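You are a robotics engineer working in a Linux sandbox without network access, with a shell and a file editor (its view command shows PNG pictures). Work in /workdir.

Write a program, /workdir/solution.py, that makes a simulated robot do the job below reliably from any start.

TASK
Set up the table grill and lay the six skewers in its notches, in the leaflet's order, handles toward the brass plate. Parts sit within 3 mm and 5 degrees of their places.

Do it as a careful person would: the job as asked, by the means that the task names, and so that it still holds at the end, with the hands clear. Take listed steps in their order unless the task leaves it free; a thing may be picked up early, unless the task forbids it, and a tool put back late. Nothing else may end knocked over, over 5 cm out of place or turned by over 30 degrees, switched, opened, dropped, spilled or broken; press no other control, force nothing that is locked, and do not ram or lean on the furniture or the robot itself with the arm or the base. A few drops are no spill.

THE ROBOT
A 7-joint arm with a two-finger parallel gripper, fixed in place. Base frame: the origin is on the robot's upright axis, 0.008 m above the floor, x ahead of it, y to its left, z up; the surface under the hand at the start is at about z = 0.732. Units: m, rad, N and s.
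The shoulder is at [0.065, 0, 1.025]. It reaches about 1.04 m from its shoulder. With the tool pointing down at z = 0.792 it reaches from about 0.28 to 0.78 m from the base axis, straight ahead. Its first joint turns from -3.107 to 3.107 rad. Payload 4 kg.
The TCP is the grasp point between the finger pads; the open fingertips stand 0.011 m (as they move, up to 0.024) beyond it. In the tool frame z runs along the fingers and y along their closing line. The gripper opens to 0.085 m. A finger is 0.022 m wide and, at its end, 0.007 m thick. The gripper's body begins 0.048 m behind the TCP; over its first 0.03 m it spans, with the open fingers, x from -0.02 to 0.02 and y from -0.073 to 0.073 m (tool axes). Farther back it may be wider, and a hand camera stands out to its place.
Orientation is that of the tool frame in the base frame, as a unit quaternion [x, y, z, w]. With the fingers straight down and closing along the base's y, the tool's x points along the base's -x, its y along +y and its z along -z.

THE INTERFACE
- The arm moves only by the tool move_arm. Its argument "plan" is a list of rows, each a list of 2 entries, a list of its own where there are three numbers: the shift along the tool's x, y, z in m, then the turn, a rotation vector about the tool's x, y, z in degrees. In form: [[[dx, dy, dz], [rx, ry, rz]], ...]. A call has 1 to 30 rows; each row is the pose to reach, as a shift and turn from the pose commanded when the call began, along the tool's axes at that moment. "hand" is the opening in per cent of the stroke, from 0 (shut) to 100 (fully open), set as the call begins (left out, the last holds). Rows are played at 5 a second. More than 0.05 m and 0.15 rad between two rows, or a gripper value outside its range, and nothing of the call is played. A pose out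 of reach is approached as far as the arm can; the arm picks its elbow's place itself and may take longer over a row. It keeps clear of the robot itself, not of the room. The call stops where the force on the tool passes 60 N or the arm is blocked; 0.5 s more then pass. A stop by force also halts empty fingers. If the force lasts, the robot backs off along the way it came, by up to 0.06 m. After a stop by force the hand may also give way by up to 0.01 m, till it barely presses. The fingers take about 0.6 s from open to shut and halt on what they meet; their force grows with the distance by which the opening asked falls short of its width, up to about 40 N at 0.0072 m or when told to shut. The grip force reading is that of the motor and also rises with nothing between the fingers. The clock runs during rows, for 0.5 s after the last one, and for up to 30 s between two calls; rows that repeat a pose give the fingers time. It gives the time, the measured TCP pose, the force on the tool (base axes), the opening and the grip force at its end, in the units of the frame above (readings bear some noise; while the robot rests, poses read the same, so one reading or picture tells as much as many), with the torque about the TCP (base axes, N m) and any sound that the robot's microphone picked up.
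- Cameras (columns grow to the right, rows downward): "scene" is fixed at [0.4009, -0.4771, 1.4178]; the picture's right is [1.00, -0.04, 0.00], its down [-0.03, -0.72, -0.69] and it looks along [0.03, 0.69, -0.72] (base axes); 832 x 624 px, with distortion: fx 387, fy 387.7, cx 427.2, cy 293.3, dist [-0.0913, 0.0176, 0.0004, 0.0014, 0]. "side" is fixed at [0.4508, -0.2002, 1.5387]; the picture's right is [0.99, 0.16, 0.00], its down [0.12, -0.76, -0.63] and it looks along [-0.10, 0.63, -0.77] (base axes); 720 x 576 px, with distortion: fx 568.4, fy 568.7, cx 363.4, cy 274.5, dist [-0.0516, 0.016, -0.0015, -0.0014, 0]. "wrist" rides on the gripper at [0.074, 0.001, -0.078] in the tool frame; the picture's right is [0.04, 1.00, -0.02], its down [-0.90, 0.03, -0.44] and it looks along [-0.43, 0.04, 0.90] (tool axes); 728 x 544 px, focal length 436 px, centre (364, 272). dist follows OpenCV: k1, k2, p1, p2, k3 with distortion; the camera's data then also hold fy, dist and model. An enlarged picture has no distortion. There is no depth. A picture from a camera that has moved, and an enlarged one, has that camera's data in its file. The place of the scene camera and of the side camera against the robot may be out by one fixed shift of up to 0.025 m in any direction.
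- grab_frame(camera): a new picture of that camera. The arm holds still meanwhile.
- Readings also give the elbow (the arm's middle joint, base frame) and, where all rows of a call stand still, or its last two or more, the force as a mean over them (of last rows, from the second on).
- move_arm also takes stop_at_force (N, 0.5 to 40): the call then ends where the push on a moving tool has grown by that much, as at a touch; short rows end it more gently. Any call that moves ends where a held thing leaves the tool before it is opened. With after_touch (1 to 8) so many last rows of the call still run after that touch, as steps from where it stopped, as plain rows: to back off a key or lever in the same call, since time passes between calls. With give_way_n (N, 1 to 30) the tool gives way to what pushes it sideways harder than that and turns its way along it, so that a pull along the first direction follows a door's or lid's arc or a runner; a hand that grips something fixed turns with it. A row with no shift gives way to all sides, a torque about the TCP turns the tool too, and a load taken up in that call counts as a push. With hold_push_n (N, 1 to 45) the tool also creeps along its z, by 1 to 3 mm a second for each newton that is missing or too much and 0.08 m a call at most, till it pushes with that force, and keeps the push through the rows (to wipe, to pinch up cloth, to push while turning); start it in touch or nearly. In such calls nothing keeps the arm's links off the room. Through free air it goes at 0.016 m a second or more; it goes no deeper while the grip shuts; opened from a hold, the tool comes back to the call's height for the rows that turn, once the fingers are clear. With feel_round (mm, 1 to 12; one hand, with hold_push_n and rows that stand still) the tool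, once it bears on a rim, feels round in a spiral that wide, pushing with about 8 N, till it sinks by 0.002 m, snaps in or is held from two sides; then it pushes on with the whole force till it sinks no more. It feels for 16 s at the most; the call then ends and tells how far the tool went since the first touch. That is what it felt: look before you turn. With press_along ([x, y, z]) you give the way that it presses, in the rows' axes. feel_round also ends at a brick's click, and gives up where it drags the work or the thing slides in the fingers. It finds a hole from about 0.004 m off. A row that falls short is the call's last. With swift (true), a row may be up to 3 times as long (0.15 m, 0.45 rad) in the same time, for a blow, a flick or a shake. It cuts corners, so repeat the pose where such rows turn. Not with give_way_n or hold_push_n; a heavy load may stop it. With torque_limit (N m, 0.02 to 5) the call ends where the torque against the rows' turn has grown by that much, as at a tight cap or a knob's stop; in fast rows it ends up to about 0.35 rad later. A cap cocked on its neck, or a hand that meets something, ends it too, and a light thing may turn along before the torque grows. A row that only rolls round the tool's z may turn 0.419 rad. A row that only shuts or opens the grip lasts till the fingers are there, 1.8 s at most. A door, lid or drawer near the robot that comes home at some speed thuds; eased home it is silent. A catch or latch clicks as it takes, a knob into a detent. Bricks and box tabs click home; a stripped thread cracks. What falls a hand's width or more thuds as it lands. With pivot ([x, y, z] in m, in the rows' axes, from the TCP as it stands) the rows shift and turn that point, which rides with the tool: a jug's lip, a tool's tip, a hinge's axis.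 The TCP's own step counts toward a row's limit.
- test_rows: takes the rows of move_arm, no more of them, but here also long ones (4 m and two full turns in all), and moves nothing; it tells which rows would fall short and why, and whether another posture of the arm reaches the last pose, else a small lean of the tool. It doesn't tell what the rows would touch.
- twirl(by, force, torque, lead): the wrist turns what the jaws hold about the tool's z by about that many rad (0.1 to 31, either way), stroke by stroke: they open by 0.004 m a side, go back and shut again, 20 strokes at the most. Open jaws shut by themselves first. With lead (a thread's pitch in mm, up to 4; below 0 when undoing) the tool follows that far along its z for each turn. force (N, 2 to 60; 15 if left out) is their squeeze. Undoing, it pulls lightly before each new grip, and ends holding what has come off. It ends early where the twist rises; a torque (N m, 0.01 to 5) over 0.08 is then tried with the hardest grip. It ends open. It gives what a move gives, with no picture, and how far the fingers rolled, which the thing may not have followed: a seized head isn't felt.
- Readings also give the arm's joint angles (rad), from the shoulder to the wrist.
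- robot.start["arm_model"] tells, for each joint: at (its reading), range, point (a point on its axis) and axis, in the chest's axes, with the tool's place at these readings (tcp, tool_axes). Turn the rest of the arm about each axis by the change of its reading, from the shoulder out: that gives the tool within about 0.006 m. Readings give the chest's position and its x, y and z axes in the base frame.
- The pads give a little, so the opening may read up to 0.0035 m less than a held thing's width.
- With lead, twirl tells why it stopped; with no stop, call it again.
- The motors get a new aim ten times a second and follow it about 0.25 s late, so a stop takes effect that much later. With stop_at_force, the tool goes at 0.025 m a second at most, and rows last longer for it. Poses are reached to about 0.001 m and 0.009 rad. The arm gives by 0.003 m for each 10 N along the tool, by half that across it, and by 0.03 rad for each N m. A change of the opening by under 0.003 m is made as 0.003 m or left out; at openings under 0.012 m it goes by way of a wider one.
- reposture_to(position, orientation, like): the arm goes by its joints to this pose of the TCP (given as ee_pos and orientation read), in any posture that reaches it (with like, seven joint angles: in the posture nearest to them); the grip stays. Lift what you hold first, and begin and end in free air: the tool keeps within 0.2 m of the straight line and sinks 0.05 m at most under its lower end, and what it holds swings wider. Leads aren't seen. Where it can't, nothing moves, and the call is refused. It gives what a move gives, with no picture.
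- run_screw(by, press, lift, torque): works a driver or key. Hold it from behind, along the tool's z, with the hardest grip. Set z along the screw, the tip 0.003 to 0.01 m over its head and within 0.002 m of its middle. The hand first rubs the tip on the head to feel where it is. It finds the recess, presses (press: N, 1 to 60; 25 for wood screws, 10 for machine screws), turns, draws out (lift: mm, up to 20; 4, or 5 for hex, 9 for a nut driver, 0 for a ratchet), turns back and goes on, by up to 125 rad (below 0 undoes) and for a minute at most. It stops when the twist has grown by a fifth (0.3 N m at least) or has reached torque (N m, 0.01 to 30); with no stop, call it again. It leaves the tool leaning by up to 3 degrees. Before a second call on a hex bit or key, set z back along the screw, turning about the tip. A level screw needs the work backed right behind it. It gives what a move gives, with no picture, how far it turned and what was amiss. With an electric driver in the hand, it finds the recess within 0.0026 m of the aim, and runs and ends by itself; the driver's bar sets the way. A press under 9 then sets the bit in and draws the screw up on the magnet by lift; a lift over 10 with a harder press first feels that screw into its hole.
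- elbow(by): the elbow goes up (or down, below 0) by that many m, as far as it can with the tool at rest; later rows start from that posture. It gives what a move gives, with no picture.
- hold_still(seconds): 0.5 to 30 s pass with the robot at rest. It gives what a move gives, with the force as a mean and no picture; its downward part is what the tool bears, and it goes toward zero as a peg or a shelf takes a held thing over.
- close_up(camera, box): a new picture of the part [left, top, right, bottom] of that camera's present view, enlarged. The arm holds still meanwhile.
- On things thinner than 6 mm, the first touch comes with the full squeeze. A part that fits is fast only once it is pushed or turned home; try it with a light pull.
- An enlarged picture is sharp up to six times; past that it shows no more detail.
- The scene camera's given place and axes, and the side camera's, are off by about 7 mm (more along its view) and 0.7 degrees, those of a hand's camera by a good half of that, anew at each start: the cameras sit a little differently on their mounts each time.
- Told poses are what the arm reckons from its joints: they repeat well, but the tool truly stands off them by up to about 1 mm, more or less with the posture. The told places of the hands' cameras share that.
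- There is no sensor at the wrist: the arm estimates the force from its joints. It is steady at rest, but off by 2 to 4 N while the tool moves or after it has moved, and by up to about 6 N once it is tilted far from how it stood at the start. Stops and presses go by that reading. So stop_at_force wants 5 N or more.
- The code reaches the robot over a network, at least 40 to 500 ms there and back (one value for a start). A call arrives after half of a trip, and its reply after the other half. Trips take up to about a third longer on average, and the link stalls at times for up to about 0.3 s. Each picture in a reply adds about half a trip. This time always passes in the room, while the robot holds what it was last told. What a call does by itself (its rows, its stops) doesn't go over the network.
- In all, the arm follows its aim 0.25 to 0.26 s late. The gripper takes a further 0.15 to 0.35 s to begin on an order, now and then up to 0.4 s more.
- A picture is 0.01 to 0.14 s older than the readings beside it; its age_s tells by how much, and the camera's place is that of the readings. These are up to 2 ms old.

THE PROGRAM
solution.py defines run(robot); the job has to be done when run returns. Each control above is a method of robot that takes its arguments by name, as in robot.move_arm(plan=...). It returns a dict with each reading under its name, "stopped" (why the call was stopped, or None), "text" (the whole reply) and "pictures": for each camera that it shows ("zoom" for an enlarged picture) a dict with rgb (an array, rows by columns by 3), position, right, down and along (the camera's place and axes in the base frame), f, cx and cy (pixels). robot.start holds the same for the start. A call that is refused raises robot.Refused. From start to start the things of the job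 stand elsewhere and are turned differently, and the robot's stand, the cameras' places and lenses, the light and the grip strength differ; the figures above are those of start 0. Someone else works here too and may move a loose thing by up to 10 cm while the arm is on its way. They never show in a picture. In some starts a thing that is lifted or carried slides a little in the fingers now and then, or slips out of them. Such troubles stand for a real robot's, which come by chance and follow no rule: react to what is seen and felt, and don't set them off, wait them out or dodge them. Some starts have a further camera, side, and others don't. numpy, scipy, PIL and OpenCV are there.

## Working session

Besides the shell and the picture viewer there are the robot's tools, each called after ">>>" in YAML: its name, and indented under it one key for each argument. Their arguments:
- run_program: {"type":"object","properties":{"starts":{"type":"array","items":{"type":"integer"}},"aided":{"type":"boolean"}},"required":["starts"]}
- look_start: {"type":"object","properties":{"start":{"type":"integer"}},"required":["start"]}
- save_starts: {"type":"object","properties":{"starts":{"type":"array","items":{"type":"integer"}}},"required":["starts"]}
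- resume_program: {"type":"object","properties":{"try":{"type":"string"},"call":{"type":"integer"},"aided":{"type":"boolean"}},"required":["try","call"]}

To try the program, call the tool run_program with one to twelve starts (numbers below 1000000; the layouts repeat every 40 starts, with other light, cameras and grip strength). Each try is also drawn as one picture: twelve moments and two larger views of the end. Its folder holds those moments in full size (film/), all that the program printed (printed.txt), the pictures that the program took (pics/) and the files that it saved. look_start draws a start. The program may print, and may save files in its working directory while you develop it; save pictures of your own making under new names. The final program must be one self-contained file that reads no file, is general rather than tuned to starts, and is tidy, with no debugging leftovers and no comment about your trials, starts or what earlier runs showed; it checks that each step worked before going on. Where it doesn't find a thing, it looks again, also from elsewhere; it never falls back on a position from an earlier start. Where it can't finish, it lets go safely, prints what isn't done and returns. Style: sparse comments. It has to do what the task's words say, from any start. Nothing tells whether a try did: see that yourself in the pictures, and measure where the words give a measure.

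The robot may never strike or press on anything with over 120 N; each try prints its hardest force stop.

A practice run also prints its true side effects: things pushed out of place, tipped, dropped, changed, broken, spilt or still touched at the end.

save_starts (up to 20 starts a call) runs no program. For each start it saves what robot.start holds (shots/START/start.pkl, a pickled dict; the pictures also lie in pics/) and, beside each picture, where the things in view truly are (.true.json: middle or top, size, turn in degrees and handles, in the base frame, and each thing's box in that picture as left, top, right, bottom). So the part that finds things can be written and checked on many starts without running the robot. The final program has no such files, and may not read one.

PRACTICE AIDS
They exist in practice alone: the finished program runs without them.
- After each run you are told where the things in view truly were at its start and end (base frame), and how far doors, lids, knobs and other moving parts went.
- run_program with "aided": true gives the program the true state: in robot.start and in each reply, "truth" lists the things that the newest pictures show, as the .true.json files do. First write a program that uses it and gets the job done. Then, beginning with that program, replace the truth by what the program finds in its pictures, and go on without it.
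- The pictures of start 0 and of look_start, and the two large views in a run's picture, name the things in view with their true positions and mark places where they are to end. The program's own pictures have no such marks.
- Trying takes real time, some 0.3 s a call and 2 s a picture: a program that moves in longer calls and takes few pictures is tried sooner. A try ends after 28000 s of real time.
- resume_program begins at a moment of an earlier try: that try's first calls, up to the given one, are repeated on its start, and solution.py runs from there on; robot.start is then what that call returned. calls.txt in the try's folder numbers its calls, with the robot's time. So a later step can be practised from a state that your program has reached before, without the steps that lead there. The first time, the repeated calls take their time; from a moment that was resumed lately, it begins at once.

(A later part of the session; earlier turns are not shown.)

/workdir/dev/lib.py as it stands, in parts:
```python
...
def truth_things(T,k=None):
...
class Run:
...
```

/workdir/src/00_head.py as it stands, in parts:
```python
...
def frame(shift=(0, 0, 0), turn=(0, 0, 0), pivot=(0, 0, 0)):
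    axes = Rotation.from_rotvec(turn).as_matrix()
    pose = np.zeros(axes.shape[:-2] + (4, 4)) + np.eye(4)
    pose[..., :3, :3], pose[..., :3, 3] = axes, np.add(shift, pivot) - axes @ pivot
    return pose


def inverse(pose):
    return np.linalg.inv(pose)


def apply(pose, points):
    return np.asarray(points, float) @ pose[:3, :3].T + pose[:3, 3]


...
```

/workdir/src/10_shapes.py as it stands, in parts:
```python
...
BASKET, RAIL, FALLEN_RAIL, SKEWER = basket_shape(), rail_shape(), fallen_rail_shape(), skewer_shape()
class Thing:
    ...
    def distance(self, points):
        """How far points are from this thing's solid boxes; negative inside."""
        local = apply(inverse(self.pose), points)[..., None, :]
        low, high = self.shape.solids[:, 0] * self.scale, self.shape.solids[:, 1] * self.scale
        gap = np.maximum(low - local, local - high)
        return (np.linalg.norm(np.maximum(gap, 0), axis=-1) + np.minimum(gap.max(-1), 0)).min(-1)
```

```bash
cd /workdir && cat > dev/pinch.py <<'EOF'
exec(open('dev/lib.py').read())
kind=sys.argv[1]
for d in sorted(sum([glob.glob('runs/%s*'%a) for a in sys.argv[2:]],[])):
    r=Run(d);L=r.log;full=max(e['reply'].get('gripper_force',0) for e in L);print(d[5:],'k%.3f w%.1f full %.0f'%(r.k,11.8*r.k,full));prev=None
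    for i,e in enumerate(L):
        R=e['reply']
        if 'hand' in e['kw'] and 0<e['kw']['hand']<14:
            tool=frame(R['ee_pos'],Rotation.from_quat(R['orientation']).as_rotvec())
            T=[t for t in truth_things(R.get('truth'),r.k) if t.shape is SKEWER]
            t=min(T,key=lambda t:t.distance(apply(tool,[0,0,0.018])))
            if t.kind==kind:
                h=apply(inverse(t.pose)@tool,[0,0,0.024])*1e3;s=[]
                for f in L[i:i+9]:
                    if 'hand' in f['kw'] and f is not e: break
                    Q=f['reply']
                    if 'ee_pos' in Q: s.append('%.1f/%.1f'%(Q['width']*1e3,Q['gripper_force']))
                print('  ',e['n'],'tip',h.round(1),'from %.0f cmd %.2f (%.1f) dt%.1f'%(prev['width']*1e3,e['kw']['hand']*.85,e['kw']['hand']*.85-11.8*r.k,R['clock']-prev['clock']),' '.join(s[:3]),t.raw['size'][0])
        if 'ee_pos' in R: prev=R
EOF
python dev/pinch.py mince 013 014_start{49,51,54,55,62,74} | tr -s ' '
```

```text
013_start17 k0.947 w11.2 full 34
 221 tip [-96.8 -0.5 -4.2] from 19 cmd 8.51 (-2.7) dt1.3 9.9/3.6 0.02
 223 tip [-96.5 -1.3 -4.4] from 20 cmd 7.91 (-3.3) dt1.1 9.6/6.1 9.6/6.2 9.6/6.2 0.02
 307 tip [-97. -1. -1.1] from 26 cmd 8.51 (-2.7) dt2.5 8.4/12.6 8.4/12.2 8.4/12.2 0.02
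014_start49 k0.927 w10.9 full 26
 140 tip [-96. -0.6 -6.7] from 26 cmd 8.27 (-2.7) dt1.3 9.6/3.7 0.019
 142 tip [-96. -0.5 -6.7] from 26 cmd 7.67 (-3.3) dt1.3 8.0/21.3 10.8/1.6 6.8/0.1 0.019
 168 tip [-94.6 -0.8 -6.8] from 26 cmd 8.27 (-2.7) dt1.3 8.8/8.0 8.4/7.9 8.4/7.5 0.019
 296 tip [-97.3 -0.9 -8.4] from 26 cmd 8.27 (-2.7) dt1.7 6.8/10.1 6.8/10.1 6.8/9.7 0.019
 323 tip [-95.3 -3.5 -15. ] from 26 cmd 8.27 (-2.7) dt1.1 8.4/0.5 0.019
 325 tip [-95.3 -3.5 -15. ] from 26 cmd 7.67 (-3.3) dt1.1 8.4/2.7 0.019
 327 tip [-95.7 -3.8 -14. ] from 26 cmd 7.07 (-3.9) dt1.2 8.0/4.3 7.6/3.2 7.6/3.0 0.019
014_start51 k0.950 w11.2 full 33
 144 tip [-96.3 0.2 -5.1] from 26 cmd 8.54 (-2.7) dt1.4 9.9/3.7 0.02
 146 tip [-96.4 0.2 -5.2] from 26 cmd 7.94 (-3.3) dt2.1 8.4/1.6 0.02
 148 tip [-96.4 0.2 -5.1] from 26 cmd 7.34 (-3.9) dt1.2 8.1/3.2 0.02
 150 tip [-96.4 0.3 -5.1] from 26 cmd 6.64 (-4.6) dt1.2 6.8/18.0 6.5/16.9 6.5/16.4 0.02
 231 tip [-97.9 0. -3.5] from 26 cmd 8.54 (-2.7) dt1.8 8.4/10.3 8.1/10.0 8.1/10.1 0.02
014_start54 k1.007 w11.9 full 24
 144 tip [-102.3 0.1 -2.4] from 26 cmd 9.19 (-2.7) dt2.6 10.8/2.5 0.021
 146 tip [-102.2 0.1 -2.2] from 26 cmd 8.59 (-3.3) dt1.3 9.9/5.0 9.9/5.2 9.9/4.8 0.021
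 227 tip [-102.9 0.5 -6.7] from 26 cmd 9.19 (-2.7) dt2.6 9.9/1.7 0.021
 229 tip [-102.9 0.5 -6.7] from 26 cmd 8.59 (-3.3) dt1.4 8.7/7.2 8.7/8.1 8.7/7.6 0.021
 285 tip [-101.4 0.1 -11.4] from 26 cmd 9.19 (-2.7) dt1.5 9.9/3.4 0.021
 287 tip [-101.3 -1.1 -11.4] from 26 cmd 8.59 (-3.3) dt1.3 9.9/3.9 0.021
 289 tip [-101.3 -1.1 -11.4] from 26 cmd 7.99 (-3.9) dt1.3 9.6/5.3 9.6/5.3 9.6/5.6 0.021
014_start55 k0.943 w11.1 full 30
 146 tip [-96.1 -0.1 -5.4] from 26 cmd 8.46 (-2.7) dt1.7 9.2/8.5 9.2/8.9 9.2/8.4 0.02
 230 tip [-95.7 -0.5 -5.6] from 26 cmd 8.46 (-2.7) dt2.0 9.2/8.8 9.2/8.8 9.2/8.7 0.02
014_start62 k0.927 w10.9 full 41
 198 tip [-95.6 1.6 -3.9] from 26 cmd 8.29 (-2.6) dt1.5 9.9/4.1 9.9/3.2 9.9/3.9 0.019
 285 tip [-91.9 1.5 -3.1] from 26 cmd 8.29 (-2.6) dt1.5 9.6/5.1 9.6/6.0 9.6/5.6 0.019
014_start74 k0.957 w11.3 full 40
 154 tip [-98.9 -0.1 -6.3] from 26 cmd 8.63 (-2.7) dt1.7 9.9/4.1 9.9/3.6 9.9/3.8 0.02
 240 tip [-99.7 -0.5 -5.3] from 26 cmd 8.63 (-2.7) dt2.3 9.1/10.9 9.1/10.3 9.1/10.2 0.02
```

```bash
cd /workdir && wc -l src/*.py && cat src/00_head.py src/10_shapes.py src/20_vision.py
```

```text
   83 src/00_head.py
  146 src/10_shapes.py
  213 src/20_vision.py
  134 src/30_detect.py
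  174 src/40_arm.py
  277 src/50_scene.py
  105 src/60_grasp.py
  242 src/70_job.py
 1374 total
"""Set up the table grill: two baskets, two rails, then six skewers in the leaflet's order."""
import functools
import itertools
from collections import namedtuple

import cv2
import numpy as np
from scipy import fft, ndimage
from scipy.optimize import least_squares
from scipy.sparse import coo_matrix
from scipy.sparse.csgraph import connected_components
from scipy.spatial.transform import Rotation

MM = 0.001
DEG = np.pi / 180
UP = np.array([0.0, 0.0, 1.0])


class Trouble(Exception):
    """A step did not work out."""


class Slipped(Trouble):
    """The held thing has left the fingers."""


class Missing(Trouble):
    """A part is nowhere to be found."""


# ---------------------------------------------------------------- poses (4 x 4 matrices)

def wrap(angle):
    return (angle + np.pi) % (2 * np.pi) - np.pi


def unit(v):
    return v / np.maximum(np.linalg.norm(v, axis=-1, keepdims=True), 1e-12)


def heading(angle):
    return np.array([np.cos(angle), np.sin(angle), 0.0])


def frame(shift=(0, 0, 0), turn=(0, 0, 0), pivot=(0, 0, 0)):
    axes = Rotation.from_rotvec(turn).as_matrix()
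    pose = np.zeros(axes.shape[:-2] + (4, 4)) + np.eye(4)
    pose[..., :3, :3], pose[..., :3, 3] = axes, np.add(shift, pivot) - axes @ pivot
    return pose


def inverse(pose):
    return np.linalg.inv(pose)


def apply(pose, points):
    return np.asarray(points, float) @ pose[:3, :3].T + pose[:3, 3]


def turn_of(pose):
    return Rotation.from_matrix(pose[:3, :3]).as_rotvec()


def yaw_of(pose):
    return np.arctan2(pose[1, 0], pose[0, 0])


def raised(pose, height):
    return frame(UP * height) @ pose


def drawn_back(tool, distance):
    return tool @ frame(-UP * distance)


def apart(a, b):
    """Distance and angle between two poses."""
    step = inverse(a) @ b
    return np.linalg.norm(step[:3, 3]), np.linalg.norm(turn_of(step))


HALF_TURN = frame(turn=UP * np.pi)


# ---------------------------------------------------------------- the parts, in mm at nominal size

RIM, FLOOR, PIN_TOP = 74.7, 26.0, 86.2
PIN_X, PIN_Y, BAY_X = 121.7, 56.9, 65.7
RAIL_TOP, NOTCH_FLOOR, NOTCH_PITCH = 26.0, 16.0, 40.0
BASKET_RIM, TAB_TOP = 26.2, 49.7
FOOD_R, HANDLE_R, ROD_R, PLATE_FLOOR, PLATE_RIM = 10.5, 5.9, 1.6, 4.3, 6.3
NOTCHES = (np.arange(6) - 2.5) * NOTCH_PITCH


def edge(a, b, count, weight=1.0, ridge=0, radius=0.0, lip=0.0):
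    """Samples on a straight edge, on the outline of a rod of some radius, or on the lip of a rod's end."""
    a, b = np.array(a, float), np.array(b, float)
    along = (np.arange(count)[:, None] + 0.5) / count
    return np.c_[a + along * (b - a), np.tile([*unit(b - a), weight, ridge, radius, lip], (count, 1))]


def arc(centre, radius, degrees, weight=1.0):
    return np.array([[*(centre + radius * heading(a * DEG)), *heading((a + 90) * DEG), weight, 0, 0, 0]
                     for a in degrees])


def mirrored(edges):
    return np.vstack([np.vstack(edges) * [x, y, 1, x, y, 1, 1, 1, 1, 1] for x in (1, -1) for y in (1, -1)])


class Shape:
    """Edges seen from above, boxes of known tone (x0, x1, half width, sign) and solid boxes."""

    def __init__(self, name, edges, levels, tone, patches, solids, turns):
        self.name, self.levels, self.tone, self.patches, self.turns = name, levels, tone, patches, turns
        self.points, self.tangents = edges[:, :3] * MM, edges[:, 3:6]
        self.weights, self.ridge = edges[:, 6], edges[:, 7] > 0
        self.radius, self.lip = edges[:, 8] * MM, edges[:, 9] * MM
        self.solids = np.array(solids, float) * MM


def grill_shape(rails=()):
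    """The grill, with a rail on its rim at each of these y."""
    edges = mirrored([edge((0, 63.5, RIM), (132, 63.5, RIM), 20), edge((134.3, 32, RIM), (134.3, 62, RIM), 8),
                      edge((134.3, 0, RIM), (134.3, 28, RIM), 4, 0.3), edge((0, 50.1, RIM), (126, 50.1, RIM), 12, 0.5),
                      edge((128.7, 0, RIM), (128.7, 48, RIM), 8, 0.5), edge((149.4, 0, 66), (149.4, 28, 66), 6),
                      edge((140, 29.8, 66), (148, 29.8, 66), 2),
                      arc(np.array([PIN_X, PIN_Y, PIN_TOP - 0.5]), 2.9, range(0, 360, 45), 0.5)])
    for y in rails:
        edges = np.vstack([edges[np.abs(edges[:, 1] - y) > 8], rail_edges() + np.r_[0, y, RIM, np.zeros(7)]])
    return Shape("grill", edges, (RIM, 66, RIM + RAIL_TOP)[:2 + bool(rails)], "dark",
                 [(-130, 130, 60, 1), (-150, 150, 85, -1)],
                 [((-134, -64, 0), (134, 64, FLOOR)), ((-134, 50, 0), (134, 64, RIM)), ((-134, -64, 0), (134, -50, RIM)),
                  ((128, -64, 0), (134, 64, RIM)), ((-134, -64, 0), (-128, 64, RIM)),
                  ((134, -30, 55), (150, 30, 67)), ((-150, -30, 55), (-134, 30, 67))], 180)


def basket_shape():
    edges = [edge((46.9, 0, BASKET_RIM), (46.9, 55, BASKET_RIM), 12, ridge=1),
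             edge((0, 59.9, BASKET_RIM), (42, 59.9, BASKET_RIM), 10, ridge=1),
             edge((12, 0, TAB_TOP - 1), (12, 5, TAB_TOP - 1), 2, 0.4),
             edge((0, 7, TAB_TOP - 1), (10, 7, TAB_TOP - 1), 3, 0.4)]
    return Shape("basket", mirrored(edges), (BASKET_RIM, TAB_TOP - 1), "dark",
                 [(-43, 43, 56, 1), (-65, 65, 78, -1)],
                 [((-48, -61, 0), (48, 61, 28)), ((-12, -7, 0), (12, 7, 50))], 180)


def rail_edges():
    top, low = RAIL_TOP, NOTCH_FLOOR
    edges = [arc(np.array([PIN_X, 0, low]), 3.5, range(15, 150, 30)), edge((131, 0, low), (131, 6, low), 3, 1.5),
             edge((119, 7, low), (130, 7, low), 3)]
    for i in range(4):
        a = max(0.0, (i - 0.5) * NOTCH_PITCH + 5.8)
        b = min(113.0, (i + 0.5) * NOTCH_PITCH - 5.8)
        edges += [edge((a + 0.5, 7, top), (b - 0.5, 7, top), int((b - a) / 4.5))]
        edges += [edge((x, 0, top), (x, 6, top), 2) for x in (a, b) if x]
    return mirrored(edges)


def rail_shape():
    return Shape("rail", rail_edges(), (RAIL_TOP, NOTCH_FLOOR), "grey", [(-113, 113, 6, 1), (-113, 113, 16, -1)],
                 [((-131, -7, 0), (131, 7, RAIL_TOP))], 180)


def fallen_rail_shape():
    """A rail on its side: the origin is its middle, and the teeth point along y."""
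    notch = [(-5.8, 13), (-2.1, 8), (-2.1, 3), (2.1, 3), (2.1, 8), (5.8, 13)]
    half = [(0, 13), *[(x + dx, y) for x in NOTCHES[3:] for dx, y in notch],
            (113, 13), (114.5, 3), (131, 3), (131, -13), (0, -13)]
    edges = [edge((side * x0, y0, 7), (side * x1, y1, 7), int(np.ceil(np.hypot((x1 - x0) / 9, (y1 - y0) / 4))))
             for (x0, y0), (x1, y1) in zip(half, half[1:]) for side in (1, -1)]
    return Shape("rail", np.vstack(edges), (7,), "grey", [(-113, 113, 12, 1), (-113, 113, 22, -1)],
                 [((-131, -13, -7), (131, 13, 7))], 360)


def skewer_shape():
    """The origin is the middle of the food; x runs from the handle to the tip."""
    edges = []
    for a, b, radius, count, weight in ((-120, -88, HANDLE_R, 10, 1), (-73, -43, ROD_R, 6, 0.6),
                                        (-34, 34, FOOD_R, 16, 0.6), (43, 68, ROD_R, 5, 0.5)):
        edges += [edge((a, 0, 0), (b, 0, 0), count, weight, radius=side * radius) for side in (1, -1)]
    edges += [edge((-127, -2.5, 0), (-127, 2.5, 0), 4, 1.5, lip=2.5)]
    for side in (1, -1):
        edges += [edge((-76.9, side * 1.6, 0), (-76.9, side * 3.2, 0), 2, 1.5, lip=-2)]
        edges += [edge((38.6 * end, side * 2.5, 0), (38.6 * end, side * 5.5, 0), 2, lip=-6 * end) for end in (1, -1)]
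    return Shape("skewer", np.vstack(edges), (0,), "food", [(-36, 36, 8, 1), (-50, 50, 19, -1)],
                 [((-39, -11, -11), (39, 11, 11)), ((-126, -6, -6), (-76, 6, 6)), ((-76, -2, -2), (76, 2, 2))], 360)


def leaflet_shape():
    """The leaflet's drawing of the finished grill from above, with the whole sheet as its solid."""
    edges = [mirrored([edge((0, 63.5, 0), (132, 63.5, 0), 14), edge((134.3, 32, 0), (134.3, 62, 0), 5),
                       edge((149.4, 0, 0), (149.4, 28, 0), 5)])]
    for x in NOTCHES:
        edges += [edge((x + side * HANDLE_R, -122, 0), (x + side * HANDLE_R, -86, 0), 5) for side in (1, -1)]
        edges += [edge((x + side * FOOD_R, -32, 0), (x + side * FOOD_R, 32, 0), 5, 0.5) for side in (1, -1)]
    return Shape("leaflet", np.vstack(edges), (0,), "food", [(-110, 110, 35, 1), (-150, 150, 60, -1)],
                 [((-860, -190, -100), (200, 590, 0))], 360)


GRILL, LEAFLET = grill_shape(), leaflet_shape()
BASKET, RAIL, FALLEN_RAIL, SKEWER = basket_shape(), rail_shape(), fallen_rail_shape(), skewer_shape()


class Thing:
    def __init__(self, shape, pose, scale, support=0.0, seen=0.0, kind=None):
        self.shape, self.pose, self.scale = shape, pose, scale
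        self.support, self.seen, self.kind = support, seen, kind or shape.name

    @property
    def place(self):
        return self.pose[:3, 3]

    def at(self, pose):
        return Thing(self.shape, pose, self.scale, self.support, self.seen, self.kind)

    def point(self, millimetres):
        return apply(self.pose, np.asarray(millimetres) * MM * self.scale)

    def boxes(self):
        return [apply(self.pose, np.array(list(itertools.product(*box.T))) * self.scale) for box in self.shape.solids]

    def distance(self, points):
        """How far points are from this thing's solid boxes; negative inside."""
        local = apply(inverse(self.pose), points)[..., None, :]
        low, high = self.shape.solids[:, 0] * self.scale, self.shape.solids[:, 1] * self.scale
        gap = np.maximum(low - local, local - high)
        return (np.linalg.norm(np.maximum(gap, 0), axis=-1) + np.minimum(gap.max(-1), 0)).min(-1)


# ---------------------------------------------------------------- pictures

STROKE = 0.085


def fingertip(opening):
    """How far the fingertips stand beyond the TCP."""
    return np.sqrt(0.0575 ** 2 - (opening / 2 - 0.0056) ** 2) - 0.033


def finger_hulls(opening):
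    """Corners of the convex pieces of both fingers, in tool axes."""
    half, tip = opening / 2, fingertip(opening)
    pad = [(0.012, half - 0.0005, tip + 0.001), (0.012, half + 0.009, tip + 0.001),
           (0.012, half - 0.0005, tip - 0.04), (0.012, half + 0.016, tip - 0.04)]
    knuckle = [(0.014, half + 0.002, tip - 0.036), (0.014, half + 0.018, tip - 0.034),
               (0.015, half + 0.033, tip - 0.047), (0.015, 0.063 + half / 4, -0.062 - half / 2),
               (0.021, half + 0.001, tip - 0.042), (0.021, 0.004, -0.08)]
    return [np.array([(sx * x, sy * y, z) for x, y, z in piece for sx in (1, -1)])
            for piece in (pad, knuckle) for sy in (1, -1)]


def sample(image, pixels):
    flat = np.nan_to_num(pixels.reshape(len(pixels), -1, 2)).clip(-1e4, 1e4).astype(np.float32)
    values = cv2.remap(image, flat, None, cv2.INTER_LINEAR, borderMode=cv2.BORDER_REPLICATE)
    return values.reshape(pixels.shape[:-1] + image.shape[2:])


def camera_pose(picture):
    axes = np.column_stack([picture["right"], picture["down"], picture["along"]])
    return frame(picture["position"], Rotation.from_matrix(axes).as_rotvec())


class View:
    """A wrist picture. Its tones are log brightness, red over green, and green over blue."""

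    def __init__(self, picture, tool, opening, correction):
        self.rgb, self.told_f = np.asarray(picture["rgb"]), picture["f"]
        self.centre = np.array([picture["cx"], picture["cy"]]) - 0.5
        self.told, self.tool, self.opening = camera_pose(picture), tool, opening
        logs = np.log(self.rgb.astype(np.float32) + 12)
        self.tones = logs @ np.float32([[1 / 3, 1, 0], [1 / 3, -1, 1], [1 / 3, 0, -1]])
        self.correct(correction)

    def correct(self, correction):
        error = np.zeros(7) if correction is None else correction
        self.pose, self.f = self.told @ frame(error[:3], error[3:6]), self.told_f * (1 + error[6])
        self.clear = np.zeros(self.rgb.shape[:2], np.float32)
        self.clear[4:-4, 4:-4] = 1
        for hull in finger_hulls(self.opening):
            self.hide(apply(self.tool, hull), 45 if correction is None else 7)

    def hide(self, corners, border=7):
        outline = cv2.convexHull(self.project(corners).clip(-5000, 5000).astype(np.int32))
        cv2.fillConvexPoly(self.clear, outline, 0)
        cv2.polylines(self.clear, [outline], True, 0, border)

    def project(self, points):
        local = (points - self.pose[:3, 3]) @ self.pose[:3, :3]
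        return local[..., :2] / np.maximum(local[..., 2:], 0.005) * self.f + self.centre

    def rays(self, pixels):
        return unit(np.c_[(pixels - self.centre) / self.f, np.ones(len(pixels))] @ self.pose[:3, :3].T)

    def shows(self, points):
        return sample(self.clear, self.project(points)) > 0.99


def landmarks(view):
    keys, codes = cv2.SIFT_create(2000, 3, 0.015, 10, 1.6, True).detectAndCompute(
        cv2.cvtColor(view.rgb, cv2.COLOR_RGB2GRAY), view.clear.astype(np.uint8))
    if len(keys) < 3:
        return np.zeros((0, 2)), np.zeros((0, 128))
    return np.array([key.pt for key in keys]), np.sqrt(codes / codes.sum(1, keepdims=True))


def link_landmarks(views, marks, tolerance):
    """Landmarks seen in three views or more: the track, view and pixel of each sighting."""
    first = np.cumsum([0] + [len(pixels) for pixels, _ in marks])
    rays = [view.rays(pixels) for view, (pixels, _) in zip(views, marks)]
    links = [np.zeros((2, 0), int)]
    for i, j in itertools.combinations(np.flatnonzero(np.diff(first)), 2):
        base = views[j].pose[:3, 3] - views[i].pose[:3, 3]
        alike = (marks[i][1] @ marks[j][1].T) * (np.abs(unit(np.cross(base, rays[i])) @ rays[j].T) < tolerance)
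        best, top = alike.argmax(1), np.partition(alike, -2, axis=1)
        a = np.flatnonzero((alike.argmax(0)[best] == np.arange(len(best))) & (top[:, -1] > 0.88)
                           & (1 - top[:, -1] < 0.7 * (1 - top[:, -2])))
        b = best[a]
        across = np.cross(rays[i][a], rays[j][b])
        depth = (np.cross(base, rays[j][b]) * across).sum(1) / ((across ** 2).sum(1) + 1e-12)
        near = (depth > 0.15) & (depth < 1.2)
        links.append(np.array([a[near] + first[i], b[near] + first[j]]))
    links = np.hstack(links)
    count, track = connected_components(coo_matrix((np.ones(links.shape[1]), tuple(links)), (first[-1],) * 2), False)
    which = np.repeat(np.arange(len(views)), np.diff(first))
    table = np.zeros((count, len(views)), int)
    np.add.at(table, (track, which), 1)
    good = ((table.max(1) == 1) & (table.sum(1) >= 3))[track]
    return track[good], which[good], np.vstack([pixels for pixels, _ in marks])[good]


def adjust_bundle(views, track, which, pixels, correction, spreads):
    told = np.array([view.told for view in views])

    def triangulate(x):
        slopes = (pixels - views[0].centre) / (views[0].told_f * (1 + x[6]))
        cameras = (told @ frame(x[:3], x[3:6]))[which]
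        axes, eye = cameras[:, :3, :3], cameras[:, :3, 3]
        ray = unit(np.einsum("nij,nj->ni", axes, np.c_[slopes, np.ones(len(slopes))]))
        weight = np.ones(len(ray))
        for _ in range(2):
            flat = (np.eye(3) - ray[:, :, None] * ray[:, None, :]) * weight[:, None, None]
            left, right = np.zeros((track.max() + 1, 3, 3)), np.zeros((track.max() + 1, 3, 1))
            np.add.at(left, track, flat)
            np.add.at(right, track, flat @ eye[..., None])
            points = np.linalg.solve(left + 1e-9 * np.eye(3), right)[..., 0]
            weight = 1 / ((points[track] - eye) ** 2).sum(1)
        local = np.einsum("nij,ni->nj", axes, points[track] - eye)
        return points, (local[:, :2] / local[:, 2:] - slopes) * views[0].told_f

    for spread in spreads:
        kept, track = np.unique(track, return_inverse=True)
        if len(kept) < 20:
            raise Trouble("too few landmarks to calibrate the hand camera")
        correction = least_squares(lambda x: triangulate(x)[1].ravel(), correction, loss="cauchy",
                                   f_scale=spread, x_scale=MM, max_nfev=15).x
        points, errors = triangulate(correction)
        worst = np.zeros(len(points))
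        np.maximum.at(worst, track, np.linalg.norm(errors, axis=1))
        keep = worst[track] < 3 * spread
        track, which, pixels = track[keep], which[keep], pixels[keep]
    return correction, points[worst < 1]


def calibrate(views):
    """The camera's error (shift, turn, focal length) that makes all views agree, and the landmarks' places."""
    marks, correction = [landmarks(view) for view in views], np.zeros(7)
    for tolerance, spreads in ((0.08, (4, 1, 0.5)), (0.006, (0.6, 0.4, 0.4))):
        correction, points = adjust_bundle(views, *link_landmarks(views, marks, tolerance), correction, spreads)
        for view in views:
            view.correct(correction)
    return correction, points


# ---------------------------------------------------------------- fitting a shape to the edges in pictures

EDGE_GAIN = {"skewer": (0.6, 1.5, 1.5)}
LEEWAY_UNITS = np.array([MM, MM, MM, DEG, DEG, DEG, 0.01])


def outline(view, thing, poses):
    """The edge samples of a thing at each of these poses: their places, pixels and directions in the picture."""
    shape, eye, axes = thing.shape, view.pose[:3, 3], poses[..., :3, :3].swapaxes(-1, -2)
    points, tangents = shape.points * thing.scale @ axes + poses[..., None, :3, 3], shape.tangents @ axes
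    if shape.radius.any():
        facing = np.sign(((eye - points) * axes[..., :1, :]).sum(-1, keepdims=True))
        points += thing.scale * (unit(np.cross(tangents, points - eye)) * shape.radius[:, None]
                                 + facing * axes[..., 2:, :] * shape.lip[:, None])
    pixels = view.project(points)
    return points, pixels, unit(view.project(points + tangents * MM) - pixels)


def match_edges(view, thing, reach):
    """For each edge sample: its place, the picture's normal there, how far off the edge is, how clear it is."""
    shape, eye = thing.shape, view.pose[:3, 3]
    points, pixels, along = outline(view, thing, thing.pose)
    normal = along[:, ::-1] * [1, -1]
    per_pixel = np.maximum((points - eye) @ view.pose[:3, 2], 0.03) / view.f
    shown = sample(view.clear, pixels) > 0.99
    span = np.clip(reach / per_pixel, 1.5, 40)[:, None]
    steps = np.arange(-2 * int(span.max()) - 10, 2 * int(span.max()) + 11) / 2
    line = pixels[:, None] + steps[:, None] * normal[:, None]
    profile = np.mean([sample(view.tones, line + along[:, None] * side) for side in (-2, -1, 0, 1, 2)], axis=0)
    slope = ndimage.gaussian_filter1d(profile, 1.7, axis=1, order=1) * EDGE_GAIN.get(shape.name, (1, 1.3, 1.3))
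    strength = 2 * np.linalg.norm(slope, axis=2)
    if shape.ridge.any():
        width = np.clip(1.6 * MM / np.median(per_pixel), 2, 8)
        bright = profile[shape.ridge, :, 0]
        crest = ndimage.gaussian_filter1d(bright, width, axis=1) - ndimage.gaussian_filter1d(bright, 1.6 * width, axis=1)
        strength[shape.ridge] = np.maximum(crest, 0)
    peak = (strength >= np.roll(strength, 1, 1)) & (strength > np.roll(strength, -1, 1)) & (np.abs(steps) <= span)
    merit = (peak & (sample(view.clear, line) > 0.99)) * strength / (strength + 0.08) * np.exp(-0.8 * (steps / span) ** 2)
    rows, best = np.arange(len(points)), merit.argmax(1).clip(1, len(steps) - 2)
    a, b, c = (strength[rows, best + i] for i in (-1, 0, 1))
    offset = (steps[best] + np.clip(0.25 * (a - c) / np.minimum(a - 2 * b + c, -1e-9), -0.5, 0.5)) * per_pixel
    clarity = b * b / (b * b + 0.03 ** 2) * (merit[rows, best] > 0) * shown
    direction = np.c_[normal, -((pixels - view.centre) * normal).sum(1) / view.f] @ view.pose[:3, :3].T
    return points, direction, offset, clarity, shown, np.hypot(0.5 * per_pixel, 0.25 * MM)


def fit(views, guess, leeway, reach=4 * MM, pivot=(0, 0, 0)):
    """Refine a thing's pose. Leeway: its x, y, z (mm), turns about them (degrees) and size (per cent)."""
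    leeway = np.maximum(leeway * LEEWAY_UNITS, 1e-7)
    thing, change, weights = guess.at(guess.pose), np.zeros(7), guess.shape.weights
    for span in [reach, *np.geomspace(reach, MM, 5)]:
        matches = [match_edges(view, thing, span) for view in views]
        points, direction, offset, clarity, shown, noise = (np.concatenate(part) for part in zip(*matches))
        local, direction = apply(inverse(thing.pose), points), direction @ thing.pose[:3, :3]
        jacobian = np.c_[direction, np.cross(local - pivot, direction), (local * direction).sum(1)]
        share, step = np.tile(weights, len(views)), np.zeros(7)
        for soft in (span, span / 2, span / 4, span / 4):
            miss = offset - jacobian @ step
            weight = 0.25 * share * clarity / noise ** 2 / (1 + miss ** 2 / (soft ** 2 + noise ** 2)) ** 2
            step = np.linalg.solve(jacobian.T @ (jacobian * weight[:, None]) + np.diag(leeway ** -2),
                                   jacobian.T @ (weight * offset) - change / leeway ** 2)
        change += step
        thing.pose, thing.scale = thing.pose @ frame(step[:3], step[3:6], pivot), thing.scale * (1 + step[6])
    agree = clarity * np.exp(-0.5 * ((offset - jacobian @ step) / (2 * noise)) ** 2)
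    thing.support = (share * agree).sum() / max((share * shown).sum(), 1e-9)
    thing.seen = (weights * shown.reshape(len(views), -1).any(0)).sum() / weights.sum()
    return thing
```

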